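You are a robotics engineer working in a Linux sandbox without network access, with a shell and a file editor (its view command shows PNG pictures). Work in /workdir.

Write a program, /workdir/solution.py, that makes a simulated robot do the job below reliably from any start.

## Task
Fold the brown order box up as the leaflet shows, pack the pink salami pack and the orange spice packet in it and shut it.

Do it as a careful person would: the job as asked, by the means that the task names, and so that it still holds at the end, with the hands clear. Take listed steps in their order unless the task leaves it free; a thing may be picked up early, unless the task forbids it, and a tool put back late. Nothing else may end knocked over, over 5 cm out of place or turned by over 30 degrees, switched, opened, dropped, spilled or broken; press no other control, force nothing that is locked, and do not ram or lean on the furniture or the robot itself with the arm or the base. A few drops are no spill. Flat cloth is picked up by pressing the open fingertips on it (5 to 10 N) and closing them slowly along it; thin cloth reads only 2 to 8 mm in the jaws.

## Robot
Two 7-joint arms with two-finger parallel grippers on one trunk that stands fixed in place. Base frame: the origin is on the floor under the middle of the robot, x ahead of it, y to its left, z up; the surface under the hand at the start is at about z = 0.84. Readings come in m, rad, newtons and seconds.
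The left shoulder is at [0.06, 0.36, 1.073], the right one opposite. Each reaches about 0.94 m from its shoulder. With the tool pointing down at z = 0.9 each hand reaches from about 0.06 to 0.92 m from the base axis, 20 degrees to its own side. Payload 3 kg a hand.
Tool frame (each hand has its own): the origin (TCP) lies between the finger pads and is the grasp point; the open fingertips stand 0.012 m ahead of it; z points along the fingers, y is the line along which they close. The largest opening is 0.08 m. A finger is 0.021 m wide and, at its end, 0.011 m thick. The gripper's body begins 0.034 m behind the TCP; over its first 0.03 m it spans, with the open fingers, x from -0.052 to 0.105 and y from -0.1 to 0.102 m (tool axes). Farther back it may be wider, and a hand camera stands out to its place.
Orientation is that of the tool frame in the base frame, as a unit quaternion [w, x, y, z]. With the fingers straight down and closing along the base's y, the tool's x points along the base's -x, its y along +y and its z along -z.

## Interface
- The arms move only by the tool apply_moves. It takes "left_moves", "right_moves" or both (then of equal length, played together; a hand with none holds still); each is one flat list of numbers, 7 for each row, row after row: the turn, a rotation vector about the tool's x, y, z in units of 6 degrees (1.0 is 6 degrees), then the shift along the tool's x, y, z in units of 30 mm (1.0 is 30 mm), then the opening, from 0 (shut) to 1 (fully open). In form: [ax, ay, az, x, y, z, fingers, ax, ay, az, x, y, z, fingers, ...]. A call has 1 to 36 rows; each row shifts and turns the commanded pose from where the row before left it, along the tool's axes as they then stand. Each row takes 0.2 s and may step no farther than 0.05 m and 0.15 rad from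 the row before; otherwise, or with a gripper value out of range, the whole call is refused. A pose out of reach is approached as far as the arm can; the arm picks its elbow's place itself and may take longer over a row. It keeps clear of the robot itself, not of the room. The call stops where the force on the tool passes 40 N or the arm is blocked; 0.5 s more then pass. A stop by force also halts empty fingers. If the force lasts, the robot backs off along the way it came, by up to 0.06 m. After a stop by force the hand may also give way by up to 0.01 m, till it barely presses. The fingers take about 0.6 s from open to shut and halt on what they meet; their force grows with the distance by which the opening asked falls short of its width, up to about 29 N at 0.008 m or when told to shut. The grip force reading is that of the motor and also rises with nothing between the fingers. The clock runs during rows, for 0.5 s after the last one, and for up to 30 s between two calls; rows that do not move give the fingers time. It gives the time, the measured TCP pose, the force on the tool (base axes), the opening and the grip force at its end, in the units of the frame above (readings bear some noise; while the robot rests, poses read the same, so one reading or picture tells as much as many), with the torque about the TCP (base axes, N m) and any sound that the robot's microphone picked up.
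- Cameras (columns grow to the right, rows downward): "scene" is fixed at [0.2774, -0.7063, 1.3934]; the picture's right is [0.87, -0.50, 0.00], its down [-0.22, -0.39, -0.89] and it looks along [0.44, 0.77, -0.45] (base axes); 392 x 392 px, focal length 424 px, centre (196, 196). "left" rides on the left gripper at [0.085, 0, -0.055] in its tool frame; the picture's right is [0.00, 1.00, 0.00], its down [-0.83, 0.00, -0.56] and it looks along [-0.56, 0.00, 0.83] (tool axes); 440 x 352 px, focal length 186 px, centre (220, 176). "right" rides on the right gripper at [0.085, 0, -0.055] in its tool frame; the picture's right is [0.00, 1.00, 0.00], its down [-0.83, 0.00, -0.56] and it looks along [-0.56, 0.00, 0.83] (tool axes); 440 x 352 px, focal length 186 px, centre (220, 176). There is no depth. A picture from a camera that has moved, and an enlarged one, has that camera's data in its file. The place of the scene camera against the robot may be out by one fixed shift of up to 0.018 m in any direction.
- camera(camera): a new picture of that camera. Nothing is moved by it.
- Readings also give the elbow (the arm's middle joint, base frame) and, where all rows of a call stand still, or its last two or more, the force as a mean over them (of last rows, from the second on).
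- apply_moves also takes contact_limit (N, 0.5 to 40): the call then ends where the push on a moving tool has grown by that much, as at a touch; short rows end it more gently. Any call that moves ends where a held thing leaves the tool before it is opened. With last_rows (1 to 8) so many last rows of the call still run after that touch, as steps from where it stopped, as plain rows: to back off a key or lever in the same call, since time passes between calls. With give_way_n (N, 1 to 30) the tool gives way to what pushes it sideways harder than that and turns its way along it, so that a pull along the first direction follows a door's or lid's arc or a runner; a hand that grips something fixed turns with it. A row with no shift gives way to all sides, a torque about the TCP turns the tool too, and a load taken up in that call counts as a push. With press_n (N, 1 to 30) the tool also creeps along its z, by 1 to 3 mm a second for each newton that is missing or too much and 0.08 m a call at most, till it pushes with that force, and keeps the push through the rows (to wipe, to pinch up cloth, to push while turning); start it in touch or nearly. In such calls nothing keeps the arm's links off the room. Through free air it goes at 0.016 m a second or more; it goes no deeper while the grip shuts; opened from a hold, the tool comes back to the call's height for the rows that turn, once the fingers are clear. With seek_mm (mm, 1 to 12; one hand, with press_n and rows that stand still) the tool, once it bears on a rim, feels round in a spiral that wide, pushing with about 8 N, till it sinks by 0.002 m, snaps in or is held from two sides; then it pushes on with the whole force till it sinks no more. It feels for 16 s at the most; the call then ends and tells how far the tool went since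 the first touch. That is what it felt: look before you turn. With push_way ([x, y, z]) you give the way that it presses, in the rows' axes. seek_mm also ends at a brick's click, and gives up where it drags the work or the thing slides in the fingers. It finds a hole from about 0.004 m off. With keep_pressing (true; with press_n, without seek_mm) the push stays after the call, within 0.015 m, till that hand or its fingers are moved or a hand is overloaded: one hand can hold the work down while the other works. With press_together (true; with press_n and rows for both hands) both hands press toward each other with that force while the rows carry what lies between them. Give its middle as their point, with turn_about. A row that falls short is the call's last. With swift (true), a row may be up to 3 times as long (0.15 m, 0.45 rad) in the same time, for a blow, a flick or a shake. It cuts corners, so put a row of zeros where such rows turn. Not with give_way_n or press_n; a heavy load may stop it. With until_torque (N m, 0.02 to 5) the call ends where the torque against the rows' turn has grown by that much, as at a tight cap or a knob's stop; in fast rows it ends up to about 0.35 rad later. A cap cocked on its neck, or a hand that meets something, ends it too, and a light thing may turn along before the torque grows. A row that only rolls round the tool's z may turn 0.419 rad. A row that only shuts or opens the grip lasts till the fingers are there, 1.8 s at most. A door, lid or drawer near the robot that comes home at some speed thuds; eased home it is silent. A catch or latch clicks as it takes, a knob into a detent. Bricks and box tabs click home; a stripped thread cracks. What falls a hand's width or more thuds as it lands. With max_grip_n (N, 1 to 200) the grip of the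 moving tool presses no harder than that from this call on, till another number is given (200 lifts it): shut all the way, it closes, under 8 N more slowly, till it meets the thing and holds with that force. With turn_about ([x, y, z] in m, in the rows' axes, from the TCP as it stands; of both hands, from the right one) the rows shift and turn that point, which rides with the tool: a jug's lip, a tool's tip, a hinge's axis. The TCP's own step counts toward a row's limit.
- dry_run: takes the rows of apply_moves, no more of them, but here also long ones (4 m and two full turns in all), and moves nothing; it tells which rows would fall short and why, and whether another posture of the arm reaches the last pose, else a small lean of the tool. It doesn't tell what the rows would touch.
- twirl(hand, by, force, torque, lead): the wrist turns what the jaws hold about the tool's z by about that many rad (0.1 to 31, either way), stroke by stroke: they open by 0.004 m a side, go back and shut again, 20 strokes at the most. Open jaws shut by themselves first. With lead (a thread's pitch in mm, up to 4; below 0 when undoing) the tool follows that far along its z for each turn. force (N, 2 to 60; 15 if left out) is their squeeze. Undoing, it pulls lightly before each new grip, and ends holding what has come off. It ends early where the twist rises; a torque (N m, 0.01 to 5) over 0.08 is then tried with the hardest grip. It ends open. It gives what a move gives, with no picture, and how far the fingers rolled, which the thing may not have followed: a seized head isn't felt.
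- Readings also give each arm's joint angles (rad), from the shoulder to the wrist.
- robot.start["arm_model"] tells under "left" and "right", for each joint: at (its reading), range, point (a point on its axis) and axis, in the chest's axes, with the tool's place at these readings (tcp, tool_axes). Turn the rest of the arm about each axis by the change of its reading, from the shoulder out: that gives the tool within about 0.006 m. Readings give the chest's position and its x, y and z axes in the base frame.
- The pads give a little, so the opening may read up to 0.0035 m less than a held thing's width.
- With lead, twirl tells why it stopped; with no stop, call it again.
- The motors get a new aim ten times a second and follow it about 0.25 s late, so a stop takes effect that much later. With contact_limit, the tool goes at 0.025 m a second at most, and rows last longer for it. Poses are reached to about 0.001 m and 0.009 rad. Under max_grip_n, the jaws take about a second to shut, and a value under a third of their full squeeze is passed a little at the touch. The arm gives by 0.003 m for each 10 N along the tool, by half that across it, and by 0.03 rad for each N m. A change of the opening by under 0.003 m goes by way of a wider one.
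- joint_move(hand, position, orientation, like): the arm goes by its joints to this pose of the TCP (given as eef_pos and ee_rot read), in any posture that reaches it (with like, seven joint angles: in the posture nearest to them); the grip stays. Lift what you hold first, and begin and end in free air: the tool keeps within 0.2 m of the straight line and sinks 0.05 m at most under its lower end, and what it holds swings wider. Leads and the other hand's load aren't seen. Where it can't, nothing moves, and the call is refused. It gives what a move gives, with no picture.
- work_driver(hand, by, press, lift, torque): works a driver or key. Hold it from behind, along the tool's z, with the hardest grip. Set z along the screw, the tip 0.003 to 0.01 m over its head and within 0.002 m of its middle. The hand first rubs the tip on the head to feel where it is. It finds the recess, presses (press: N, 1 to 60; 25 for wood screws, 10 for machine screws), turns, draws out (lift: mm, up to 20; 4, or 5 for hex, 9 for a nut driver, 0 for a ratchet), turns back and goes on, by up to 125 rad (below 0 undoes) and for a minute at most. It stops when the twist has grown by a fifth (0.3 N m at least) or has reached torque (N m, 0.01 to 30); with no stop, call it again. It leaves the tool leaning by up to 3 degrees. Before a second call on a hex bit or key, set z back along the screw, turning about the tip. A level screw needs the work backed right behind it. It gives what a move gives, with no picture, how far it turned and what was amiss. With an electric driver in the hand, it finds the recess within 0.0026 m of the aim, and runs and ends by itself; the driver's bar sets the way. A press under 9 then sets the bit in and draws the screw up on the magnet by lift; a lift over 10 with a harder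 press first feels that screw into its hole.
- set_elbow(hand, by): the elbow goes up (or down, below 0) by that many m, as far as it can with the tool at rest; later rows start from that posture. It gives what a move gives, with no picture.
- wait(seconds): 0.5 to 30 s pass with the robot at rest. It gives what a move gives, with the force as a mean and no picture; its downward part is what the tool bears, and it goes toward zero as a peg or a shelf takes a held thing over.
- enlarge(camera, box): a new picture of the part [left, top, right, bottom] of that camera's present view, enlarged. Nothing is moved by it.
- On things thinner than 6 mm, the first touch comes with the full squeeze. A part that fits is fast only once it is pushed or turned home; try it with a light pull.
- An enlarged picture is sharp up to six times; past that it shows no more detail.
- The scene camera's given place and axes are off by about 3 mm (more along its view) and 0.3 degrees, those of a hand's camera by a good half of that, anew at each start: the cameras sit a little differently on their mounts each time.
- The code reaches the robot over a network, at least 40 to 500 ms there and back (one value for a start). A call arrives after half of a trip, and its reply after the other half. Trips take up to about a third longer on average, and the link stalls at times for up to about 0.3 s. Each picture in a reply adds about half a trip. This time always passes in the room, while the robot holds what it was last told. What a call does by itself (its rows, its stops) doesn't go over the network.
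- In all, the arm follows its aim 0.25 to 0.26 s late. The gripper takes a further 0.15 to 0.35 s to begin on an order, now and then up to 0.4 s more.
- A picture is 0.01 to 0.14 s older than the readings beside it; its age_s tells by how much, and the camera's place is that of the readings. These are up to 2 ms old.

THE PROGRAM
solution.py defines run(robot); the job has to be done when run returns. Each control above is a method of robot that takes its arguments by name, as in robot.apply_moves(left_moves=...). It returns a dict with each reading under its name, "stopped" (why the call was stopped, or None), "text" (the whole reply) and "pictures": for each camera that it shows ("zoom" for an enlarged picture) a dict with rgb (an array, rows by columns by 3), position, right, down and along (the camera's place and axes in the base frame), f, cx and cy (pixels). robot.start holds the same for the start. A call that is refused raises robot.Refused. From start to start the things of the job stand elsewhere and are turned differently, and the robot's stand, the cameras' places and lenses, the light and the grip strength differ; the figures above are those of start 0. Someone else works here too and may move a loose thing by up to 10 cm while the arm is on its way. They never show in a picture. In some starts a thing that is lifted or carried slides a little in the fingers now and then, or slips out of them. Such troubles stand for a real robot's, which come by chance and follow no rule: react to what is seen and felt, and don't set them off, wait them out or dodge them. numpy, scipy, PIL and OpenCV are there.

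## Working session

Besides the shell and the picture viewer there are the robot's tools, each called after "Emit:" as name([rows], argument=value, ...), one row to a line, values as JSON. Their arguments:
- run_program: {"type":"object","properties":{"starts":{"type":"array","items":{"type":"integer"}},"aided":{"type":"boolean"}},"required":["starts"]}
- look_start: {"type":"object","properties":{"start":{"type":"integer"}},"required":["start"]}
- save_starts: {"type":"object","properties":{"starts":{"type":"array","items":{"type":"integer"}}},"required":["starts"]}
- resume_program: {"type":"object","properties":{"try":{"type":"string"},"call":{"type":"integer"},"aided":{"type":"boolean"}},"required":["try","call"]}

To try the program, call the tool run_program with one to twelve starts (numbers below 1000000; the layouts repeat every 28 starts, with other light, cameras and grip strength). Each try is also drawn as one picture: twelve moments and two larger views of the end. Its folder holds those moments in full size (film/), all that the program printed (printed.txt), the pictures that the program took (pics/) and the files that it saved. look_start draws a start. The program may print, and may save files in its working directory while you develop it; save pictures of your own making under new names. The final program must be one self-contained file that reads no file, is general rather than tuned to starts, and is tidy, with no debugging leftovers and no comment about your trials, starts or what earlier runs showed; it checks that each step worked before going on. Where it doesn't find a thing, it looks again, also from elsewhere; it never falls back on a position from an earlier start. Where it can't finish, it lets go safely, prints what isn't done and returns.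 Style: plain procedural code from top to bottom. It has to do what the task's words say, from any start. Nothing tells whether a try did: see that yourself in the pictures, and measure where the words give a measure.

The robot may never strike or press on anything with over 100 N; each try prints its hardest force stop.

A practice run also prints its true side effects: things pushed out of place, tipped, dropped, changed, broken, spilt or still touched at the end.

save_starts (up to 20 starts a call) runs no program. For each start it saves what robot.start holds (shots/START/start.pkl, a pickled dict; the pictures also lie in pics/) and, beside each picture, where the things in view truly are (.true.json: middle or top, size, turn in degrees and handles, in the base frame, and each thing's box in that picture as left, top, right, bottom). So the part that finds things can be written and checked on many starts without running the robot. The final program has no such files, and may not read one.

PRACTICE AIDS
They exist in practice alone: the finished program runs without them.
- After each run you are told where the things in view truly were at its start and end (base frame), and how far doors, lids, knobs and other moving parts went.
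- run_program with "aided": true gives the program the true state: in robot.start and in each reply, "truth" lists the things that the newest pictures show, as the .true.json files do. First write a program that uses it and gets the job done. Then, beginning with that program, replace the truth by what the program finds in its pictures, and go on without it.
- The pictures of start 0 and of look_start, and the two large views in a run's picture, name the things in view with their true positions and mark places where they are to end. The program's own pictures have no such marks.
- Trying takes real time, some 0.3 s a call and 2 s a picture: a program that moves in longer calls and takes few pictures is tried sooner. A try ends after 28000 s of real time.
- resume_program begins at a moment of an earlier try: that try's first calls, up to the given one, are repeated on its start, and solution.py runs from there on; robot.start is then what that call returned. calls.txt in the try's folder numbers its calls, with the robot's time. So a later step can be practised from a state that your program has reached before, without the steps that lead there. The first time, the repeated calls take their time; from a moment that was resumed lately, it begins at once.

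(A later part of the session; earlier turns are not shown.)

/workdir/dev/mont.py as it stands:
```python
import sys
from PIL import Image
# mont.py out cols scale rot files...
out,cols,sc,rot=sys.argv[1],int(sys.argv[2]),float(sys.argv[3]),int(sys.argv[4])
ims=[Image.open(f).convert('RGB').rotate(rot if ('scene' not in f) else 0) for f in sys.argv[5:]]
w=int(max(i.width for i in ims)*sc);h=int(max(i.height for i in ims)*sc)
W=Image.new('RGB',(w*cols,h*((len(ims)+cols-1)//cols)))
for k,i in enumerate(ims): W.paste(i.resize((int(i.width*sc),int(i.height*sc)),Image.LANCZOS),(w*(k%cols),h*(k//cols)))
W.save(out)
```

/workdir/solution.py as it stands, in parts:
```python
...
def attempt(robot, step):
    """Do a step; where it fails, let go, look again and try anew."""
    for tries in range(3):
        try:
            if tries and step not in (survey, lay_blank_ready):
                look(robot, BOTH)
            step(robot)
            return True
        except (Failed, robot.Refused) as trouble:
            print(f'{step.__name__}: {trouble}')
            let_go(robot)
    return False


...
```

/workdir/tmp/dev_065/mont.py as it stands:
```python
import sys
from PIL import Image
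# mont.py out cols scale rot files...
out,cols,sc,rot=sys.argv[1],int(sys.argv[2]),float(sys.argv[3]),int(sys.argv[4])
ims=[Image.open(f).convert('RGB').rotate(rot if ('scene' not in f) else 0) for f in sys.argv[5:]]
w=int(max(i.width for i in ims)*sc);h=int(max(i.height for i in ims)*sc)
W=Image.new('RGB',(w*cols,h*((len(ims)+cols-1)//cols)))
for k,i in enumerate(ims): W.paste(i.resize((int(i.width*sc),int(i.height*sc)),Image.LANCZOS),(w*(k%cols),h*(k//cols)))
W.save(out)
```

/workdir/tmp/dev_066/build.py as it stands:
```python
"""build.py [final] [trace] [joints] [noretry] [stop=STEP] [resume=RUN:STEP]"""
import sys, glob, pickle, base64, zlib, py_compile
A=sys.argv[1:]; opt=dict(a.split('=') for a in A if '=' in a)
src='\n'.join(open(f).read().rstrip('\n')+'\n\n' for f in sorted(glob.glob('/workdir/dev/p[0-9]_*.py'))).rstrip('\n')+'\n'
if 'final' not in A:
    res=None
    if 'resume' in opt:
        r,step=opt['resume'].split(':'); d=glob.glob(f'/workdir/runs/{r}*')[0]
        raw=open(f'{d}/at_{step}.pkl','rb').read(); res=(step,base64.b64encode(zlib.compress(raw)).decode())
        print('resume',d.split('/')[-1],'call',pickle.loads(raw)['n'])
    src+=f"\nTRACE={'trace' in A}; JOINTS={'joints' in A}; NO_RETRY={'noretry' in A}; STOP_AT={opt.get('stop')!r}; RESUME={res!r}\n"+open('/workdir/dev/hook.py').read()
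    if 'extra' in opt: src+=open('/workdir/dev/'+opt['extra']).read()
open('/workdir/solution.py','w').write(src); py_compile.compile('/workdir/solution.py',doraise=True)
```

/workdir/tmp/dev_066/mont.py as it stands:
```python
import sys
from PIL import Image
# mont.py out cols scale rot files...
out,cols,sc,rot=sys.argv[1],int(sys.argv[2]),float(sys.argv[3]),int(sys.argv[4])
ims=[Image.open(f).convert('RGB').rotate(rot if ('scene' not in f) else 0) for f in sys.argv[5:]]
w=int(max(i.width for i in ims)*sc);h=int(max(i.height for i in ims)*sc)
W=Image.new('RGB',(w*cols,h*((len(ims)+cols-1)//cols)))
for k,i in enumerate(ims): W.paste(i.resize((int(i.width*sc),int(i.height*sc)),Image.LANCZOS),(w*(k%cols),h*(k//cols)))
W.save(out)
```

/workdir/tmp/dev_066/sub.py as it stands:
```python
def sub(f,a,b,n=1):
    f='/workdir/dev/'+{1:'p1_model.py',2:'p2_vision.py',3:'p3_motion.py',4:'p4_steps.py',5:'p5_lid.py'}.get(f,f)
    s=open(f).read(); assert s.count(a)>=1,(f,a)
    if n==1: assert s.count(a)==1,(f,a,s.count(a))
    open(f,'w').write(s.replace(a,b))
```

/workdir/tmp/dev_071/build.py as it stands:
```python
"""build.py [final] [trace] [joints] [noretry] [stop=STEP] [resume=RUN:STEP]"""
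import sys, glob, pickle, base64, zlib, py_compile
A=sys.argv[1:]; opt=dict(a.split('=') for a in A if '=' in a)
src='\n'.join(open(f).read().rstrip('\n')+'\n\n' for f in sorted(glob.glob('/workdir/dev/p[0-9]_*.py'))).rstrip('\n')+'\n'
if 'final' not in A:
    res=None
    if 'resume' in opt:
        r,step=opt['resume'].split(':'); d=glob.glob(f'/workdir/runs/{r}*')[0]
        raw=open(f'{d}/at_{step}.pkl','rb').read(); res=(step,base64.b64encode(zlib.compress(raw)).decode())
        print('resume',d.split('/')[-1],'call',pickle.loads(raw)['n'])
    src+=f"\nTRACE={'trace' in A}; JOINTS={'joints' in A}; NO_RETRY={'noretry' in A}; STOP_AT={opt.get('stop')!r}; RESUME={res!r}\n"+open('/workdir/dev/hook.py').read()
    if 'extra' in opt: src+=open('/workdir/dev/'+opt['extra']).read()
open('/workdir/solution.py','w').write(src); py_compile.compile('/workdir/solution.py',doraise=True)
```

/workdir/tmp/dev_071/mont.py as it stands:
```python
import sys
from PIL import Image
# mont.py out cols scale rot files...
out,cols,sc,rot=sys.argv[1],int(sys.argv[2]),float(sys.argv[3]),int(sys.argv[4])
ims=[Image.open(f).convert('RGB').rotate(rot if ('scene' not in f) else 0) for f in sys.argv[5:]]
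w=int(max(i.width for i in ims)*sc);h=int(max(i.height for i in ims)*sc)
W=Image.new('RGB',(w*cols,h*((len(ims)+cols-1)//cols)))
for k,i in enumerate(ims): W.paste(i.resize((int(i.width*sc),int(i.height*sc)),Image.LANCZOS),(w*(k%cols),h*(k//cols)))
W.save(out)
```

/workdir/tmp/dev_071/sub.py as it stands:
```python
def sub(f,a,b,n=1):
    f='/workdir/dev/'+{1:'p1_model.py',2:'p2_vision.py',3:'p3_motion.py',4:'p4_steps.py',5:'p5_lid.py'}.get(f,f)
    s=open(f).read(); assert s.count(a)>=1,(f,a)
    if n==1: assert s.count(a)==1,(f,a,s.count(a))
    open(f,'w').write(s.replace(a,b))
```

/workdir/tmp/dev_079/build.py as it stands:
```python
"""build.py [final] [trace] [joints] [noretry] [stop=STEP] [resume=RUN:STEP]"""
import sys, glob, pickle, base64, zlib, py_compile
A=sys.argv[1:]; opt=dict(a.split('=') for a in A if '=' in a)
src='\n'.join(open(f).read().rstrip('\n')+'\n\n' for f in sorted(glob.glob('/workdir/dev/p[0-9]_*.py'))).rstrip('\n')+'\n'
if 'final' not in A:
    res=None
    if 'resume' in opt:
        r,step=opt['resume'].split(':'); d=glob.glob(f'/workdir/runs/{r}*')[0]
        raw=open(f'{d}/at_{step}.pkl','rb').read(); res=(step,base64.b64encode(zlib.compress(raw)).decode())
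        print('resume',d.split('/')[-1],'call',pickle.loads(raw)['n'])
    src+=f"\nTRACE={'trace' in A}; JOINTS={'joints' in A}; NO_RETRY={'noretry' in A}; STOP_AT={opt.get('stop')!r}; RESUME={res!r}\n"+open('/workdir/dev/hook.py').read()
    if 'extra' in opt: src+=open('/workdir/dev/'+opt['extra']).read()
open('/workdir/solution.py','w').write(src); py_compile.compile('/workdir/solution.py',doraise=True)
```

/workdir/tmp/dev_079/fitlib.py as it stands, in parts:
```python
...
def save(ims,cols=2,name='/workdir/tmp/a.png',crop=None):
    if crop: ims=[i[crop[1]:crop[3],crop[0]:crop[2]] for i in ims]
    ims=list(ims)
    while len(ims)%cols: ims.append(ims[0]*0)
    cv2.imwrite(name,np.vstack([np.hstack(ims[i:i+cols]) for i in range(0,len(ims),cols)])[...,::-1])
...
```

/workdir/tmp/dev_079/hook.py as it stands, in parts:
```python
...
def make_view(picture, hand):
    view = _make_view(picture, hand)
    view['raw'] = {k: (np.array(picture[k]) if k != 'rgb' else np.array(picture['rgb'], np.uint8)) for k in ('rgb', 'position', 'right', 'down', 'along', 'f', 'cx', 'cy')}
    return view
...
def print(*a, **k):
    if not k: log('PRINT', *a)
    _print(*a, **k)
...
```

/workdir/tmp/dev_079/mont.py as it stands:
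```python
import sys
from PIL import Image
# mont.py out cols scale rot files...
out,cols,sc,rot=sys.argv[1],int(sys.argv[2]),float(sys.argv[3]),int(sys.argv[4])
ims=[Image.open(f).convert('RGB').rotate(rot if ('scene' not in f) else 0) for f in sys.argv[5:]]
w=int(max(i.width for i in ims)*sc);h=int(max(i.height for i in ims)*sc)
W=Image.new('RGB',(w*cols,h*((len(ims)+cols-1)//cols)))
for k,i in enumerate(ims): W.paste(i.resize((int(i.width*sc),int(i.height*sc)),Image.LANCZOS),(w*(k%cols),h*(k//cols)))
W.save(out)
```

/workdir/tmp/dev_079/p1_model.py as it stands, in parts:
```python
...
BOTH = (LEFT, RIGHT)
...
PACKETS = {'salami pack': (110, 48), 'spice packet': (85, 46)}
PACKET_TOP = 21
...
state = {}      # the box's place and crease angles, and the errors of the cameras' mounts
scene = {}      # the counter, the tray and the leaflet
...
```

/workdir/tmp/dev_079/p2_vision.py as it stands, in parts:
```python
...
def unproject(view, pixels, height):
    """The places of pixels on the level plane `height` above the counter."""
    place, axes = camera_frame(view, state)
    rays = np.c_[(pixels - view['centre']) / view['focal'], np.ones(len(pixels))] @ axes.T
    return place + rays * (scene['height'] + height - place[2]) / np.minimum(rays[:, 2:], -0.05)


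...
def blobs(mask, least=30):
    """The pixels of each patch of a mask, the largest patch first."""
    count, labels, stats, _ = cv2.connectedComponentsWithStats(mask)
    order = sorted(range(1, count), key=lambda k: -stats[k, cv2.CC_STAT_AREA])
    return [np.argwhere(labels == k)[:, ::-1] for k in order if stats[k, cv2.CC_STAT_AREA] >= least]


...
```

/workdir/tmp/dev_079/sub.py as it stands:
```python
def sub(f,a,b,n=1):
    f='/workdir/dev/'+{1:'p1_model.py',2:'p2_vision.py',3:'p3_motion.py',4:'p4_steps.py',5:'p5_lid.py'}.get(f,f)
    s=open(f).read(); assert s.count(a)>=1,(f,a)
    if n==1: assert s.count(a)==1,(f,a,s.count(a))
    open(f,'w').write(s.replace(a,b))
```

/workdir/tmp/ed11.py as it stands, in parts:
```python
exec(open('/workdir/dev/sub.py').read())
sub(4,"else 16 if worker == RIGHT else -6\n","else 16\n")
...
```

```bash
cd /workdir; P=runs/079_start66/pics; python3 dev/mont.py tmp/m.png 3 1 0 $P/411_right.png $P/413_right.png $P/415_right.png $P/436_right.png $P/438_right.png $P/440_right.png $P/457_right.png $P/459_right.png $P/471_right.png
```

```text
(no output)
```

View /workdir/tmp/m.png

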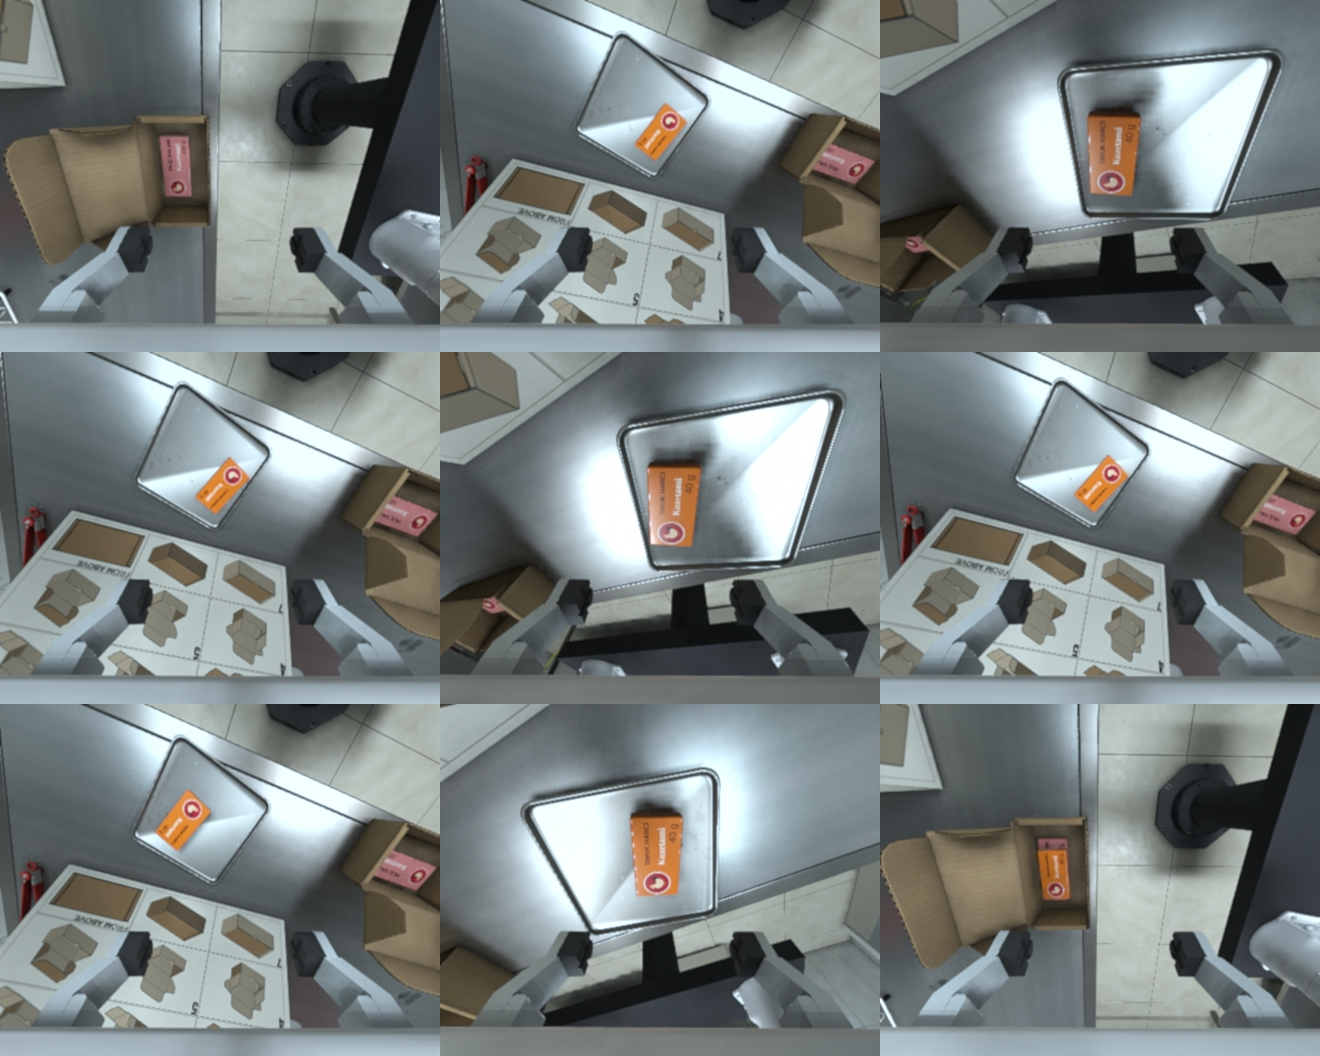

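```bash
cd /workdir; cat dev/t_packets.py | head -40; cat runs/079_start66/pics/415_right.json; grep -n "def search_packet" -A25 dev/p*.py
```

```text
exec(open('/workdir/dev/fitlib.py').read())
import json
from PIL import Image
scene['height']=840.; state.update({('mount',h,k):0 for h in BOTH for k in range(6)})
for sd in sorted(glob.glob('/workdir/shots/*/start.pkl'),key=lambda s:int(s.split('/')[-2])):
    st=pickle.load(open(sd,'rb')); D=sd[:-9]; T={}
    for f in glob.glob(D+'pics/*.true.json'):
        tt=json.load(open(f)); T.update({t['name']:t for t in (tt['things'] if isinstance(tt,dict) else tt)})
    out=D.split('/')[-2]+':'
    for cam in ('right','left'):
      v=make_view(st['pictures'][cam],1)
      for n,(L,W) in PACKETS.items():
        t=[t for k,t in T.items() if k.endswith(n)][0]; f=find_packets(v).get(n)
        if f: out+=f" {cam[0]}{n[:2]} {np.round(f[0]-np.array(t['centre'][:2])*1000).astype(int)} {(f[1]-t['yaw']+90)%180-90:.0f}"
        elif cam=='right': out+=f" {n[:2]} NONE@{project(v,np.array(t['centre'])*1000,state).astype(int)}"
    print(out)
{"position": [0.7705, -0.212, 1.015], "right": [-0.3097, -0.947, -0.0857], "down": [-0.8006, 0.2111, 0.5609], "along": [-0.5131, 0.2423, -0.8234], "f": 185.8, "cx": 220.0, "cy": 176.0, "age_s": 0.087}dev/p3_motion.py:216:def search_packet(robot, hand, name):
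dev/p3_motion.py-217-    """Look down on where a packet was last seen, then about the right of the box; gives the packets seen with it."""
dev/p3_motion.py-218-    places = [scene[name]] if name in scene else []
dev/p3_motion.py-219-    places += [660 * rot_z(bearing(box_origin()) - turn)[:2, 0] for turn in (36, 52, 20, 6)]
dev/p3_motion.py-220-    for place in places:
dev/p3_motion.py-221-        found = find_packets(take_view(robot, hand, view_pose(np.array([*place, scene['height']]), 200, 60, 320)))
dev/p3_motion.py-222-        if name in found:
dev/p3_motion.py-223-            return found
dev/p3_motion.py-224-    raise Failed(f'the {name} was not found')
dev/p3_motion.py-225-
dev/p3_motion.py-226-
dev/p3_motion.py-227-def feel_counter_top(robot):
dev/p3_motion.py-228-    axes = rot_z(-state['yaw']) @ tool(180)
dev/p3_motion.py-229-    move(robot, LEFT, put([-30, 0, 60], axes), put([-30, 0, 15], axes), step=45)
dev/p3_motion.py-230-    push_till_felt(robot, LEFT, 6, -UP)
dev/p3_motion.py-231-    scene['height'] = reading[LEFT]['place'][2] - 12 - CARD
dev/p3_motion.py-232-    move(robot, LEFT, shifted(LEFT, [0, 0, 100]))
dev/p3_motion.py-233-
dev/p3_motion.py-234-
dev/p3_motion.py-235-def feel_counter_edge(robot, hand, target):
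dev/p3_motion.py-236-    """Where the counter's edge crosses the line from the robot toward a place on it, well before the shoulder."""
dev/p3_motion.py-237-    way = rot_z(min(bearing(target), 36))[:, 0]
dev/p3_motion.py-238-    axes = tool(bearing(-way))
dev/p3_motion.py-239-    start = way * max(440, np.linalg.norm(target) - 260) + (scene['height'] + 12) * UP
dev/p3_motion.py-240-    move(robot, hand, (start + 110 * UP, axes, NARROW), (start + 15 * UP, axes, NARROW), step=45)
dev/p3_motion.py-241-    require(not move(robot, hand, (start - 10 * UP, axes, NARROW), contact_limit=8), 'the counter is too near')
```

```bash
cd /workdir; cat > dev/t_close.py <<'E'
exec(open('/workdir/dev/fitlib.py').read())
import json,sys
from PIL import Image
scene['height']=840.; state.update({('mount',h,k):0 for h in BOTH for k in range(6)})
def load(p):
    j=json.load(open(p[:-3]+'json')); j['rgb']=np.array(Image.open(p).convert('RGB')); return j
out=[]
for p in sys.argv[1:]:
    j=load(p); v=make_view(j,1)
    for name in PACKETS:
        for pixels in blobs(v[name],300):
            points = unproject(v, pixels, PACKET_TOP)[:, :2].astype(np.float32)
            middle, sides, angle = cv2.minAreaRect(points)
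            print(p[-14:],name,len(pixels),np.round(middle),np.round(sides),round(cv2.contourArea(cv2.convexHull(points))/sides[0]/sides[1],2))
    im=j['rgb'].copy(); im[v['spice packet']>0]=(0,255,0); out.append(np.hstack([j['rgb'],im]))
Image.fromarray(np.vstack(out)).save('/workdir/tmp/m.png')
E
P=runs/079_start66/pics; python3 dev/t_close.py $P/415_right.png $P/438_right.png $P/459_right.png
```

```text
/415_right.png salami pack 373 [ 664. -175.] [26. 25.] 0.8
/415_right.png spice packet 1536 [ 689. -185.] [40. 82.] 0.67
/438_right.png salami pack 393 [ 667. -171.] [26. 25.] 0.81
/438_right.png spice packet 1743 [ 693. -183.] [40. 82.] 0.69
/459_right.png salami pack 333 [ 661. -237.] [25. 25.] 0.81
/459_right.png spice packet 2625 [ 685. -248.] [42. 83.] 0.96
```

View /workdir/tmp/m.png

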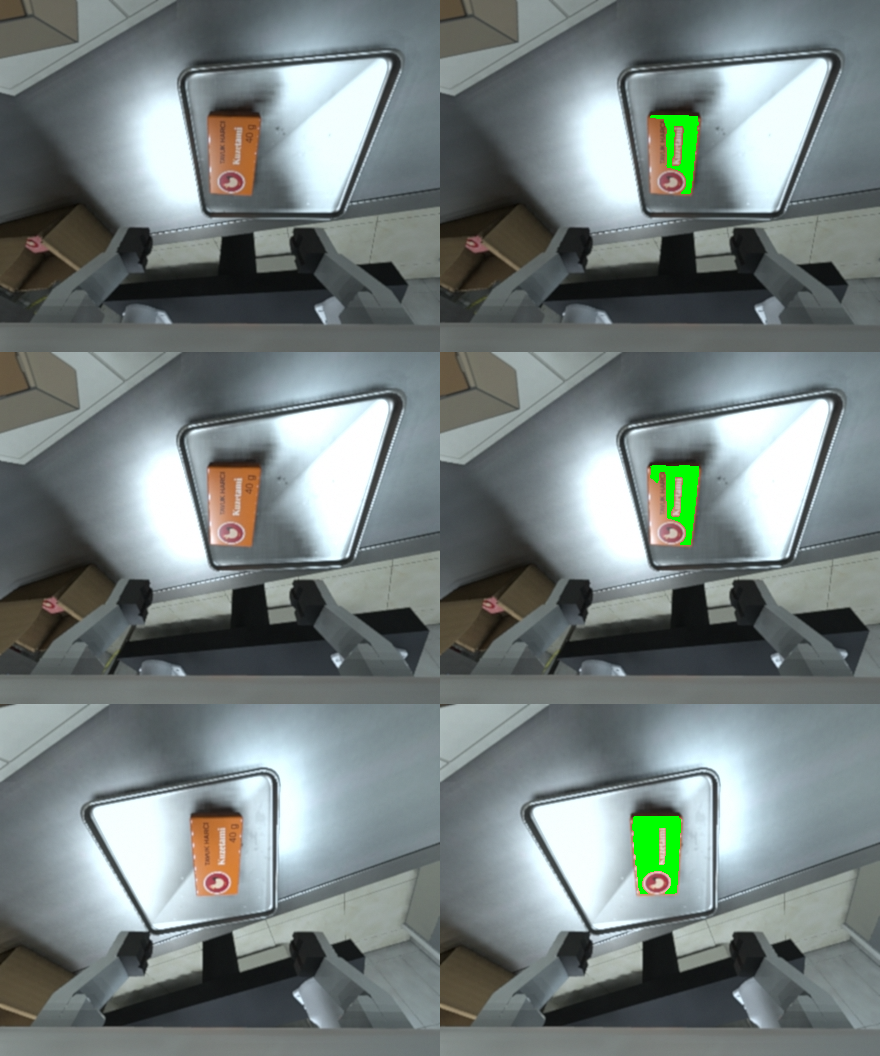

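```bash
cd /workdir; python3 - <<'E'
exec(open('/workdir/dev/sub.py').read())
sub(5, "    for tries in range(3):\n        try:\n            if tries and step", "    for tries in range(5):\n        try:\n            if tries and step")
E
python3 dev/build.py final; wc solution.py; awk 'length>120 {print FILENAME": "FNR": "length}' solution.py; python3 -m pyflakes solution.py 2>&1 | head
python3 - <<'E'
import ast,re,collections
src=open('/workdir/solution.py').read(); t=ast.parse(src)
names=collections.Counter(n.id for n in ast.walk(t) if isinstance(n,ast.Name) and isinstance(n.ctx,ast.Load))
for n in ast.walk(t):
    if isinstance(n,ast.FunctionDef):
        if not names[n.name]: print('unused fn',n.name)
        used={m.id for m in ast.walk(n) if isinstance(m,ast.Name) and isinstance(m.ctx,ast.Load)}
        for a in n.args.args+n.args.kwonlyargs:
            if a.arg not in used: print('unused arg',n.name,a.arg)
        for m in ast.walk(n):
            if isinstance(m,ast.Name) and isinstance(m.ctx,ast.Store) and m.id not in used and m.id!='_': print('unused var',n.name,m.id)
for n in t.body:
    if isinstance(n,ast.Assign):
        for m in ast.walk(n.targets[0]):
            if isinstance(m,ast.Name) and not names[m.id]: print('unused const',m.id)
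E
grep -n -i "truth\|open(\|pickle\|debug\|trial\|start [0-9]\|layout" solution.py; grep -n "print(" solution.py; grep -n "#" solution.py
```

```text
 1642  9760 75966 solution.py
solution.py: 237: 123
solution.py: 381: 122
solution.py: 383: 121
solution.py: 796: 130
solution.py: 828: 126
solution.py: 898: 124
solution.py: 936: 126
solution.py: 941: 126
solution.py: 1077: 124
solution.py: 1118: 122
solution.py: 1120: 124
solution.py: 1220: 123
solution.py: 1324: 122
solution.py: 1331: 131
solution.py: 1335: 126
solution.py: 1414: 124
solution.py: 1527: 121
python3.13: No module named pyflakes
unused fn run
1605:            print(f'while letting go: {trouble}')
1617:            print(f'{step.__name__}: {trouble}')
1640:            print('Not done:', ', '.join(left.__name__.replace('_', ' ') for left in STEPS[number:]))
1642:    print('The box is folded, packed and shut.')
22:NARROW = 4      # the opening of fingers that push as one
23:FLANK = 13      # how far their outer faces then are from the middle
27:# For pushing the flat blank, places in the plane are complex numbers.
28:BLANK_MIDDLE, BLANK_RADIUS = 50j, 120.      # of the blank's friction on the counter
35:state = {}      # the box's place and crease angles, and the errors of the cameras' mounts
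36:scene = {}      # the counter, the tray and the leaflet
37:reading = {}    # the robot's newest readings
38:aim = {}        # the pose that each hand was last told to take
39:pressing = {}   # the force with which a hand keeps bearing down
40:sounds = []     # all that the microphone has heard
41:done = set()    # the parts of the job that have been checked
53:# ---------------------------------------------------------------- geometry
122:# ---------------------------------------------------------------- the box
198:# ---------------------------------------------------------------- pictures
427:# ---------------------------------------------------------------- moving the hands
559:# ---------------------------------------------------------------- looking
730:# ---------------------------------------------------------------- laying the blank ready
867:# ---------------------------------------------------------------- back and front wall
937:    if slanting():      # the fold would bring the left wrist too near to its shoulder
994:    tilt = max(0, scene['bearing'] / 4)     # on a slanting counter, a level hand would bring the arm against the trunk
1004:    if not slanting():      # there the wrist would come too near to the left shoulder
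1038:# ---------------------------------------------------------------- the side walls
1306:# ---------------------------------------------------------------- the lid's flaps
1401:# ---------------------------------------------------------------- packing
1492:# ---------------------------------------------------------------- shutting
1592:# ---------------------------------------------------------------- the job
```

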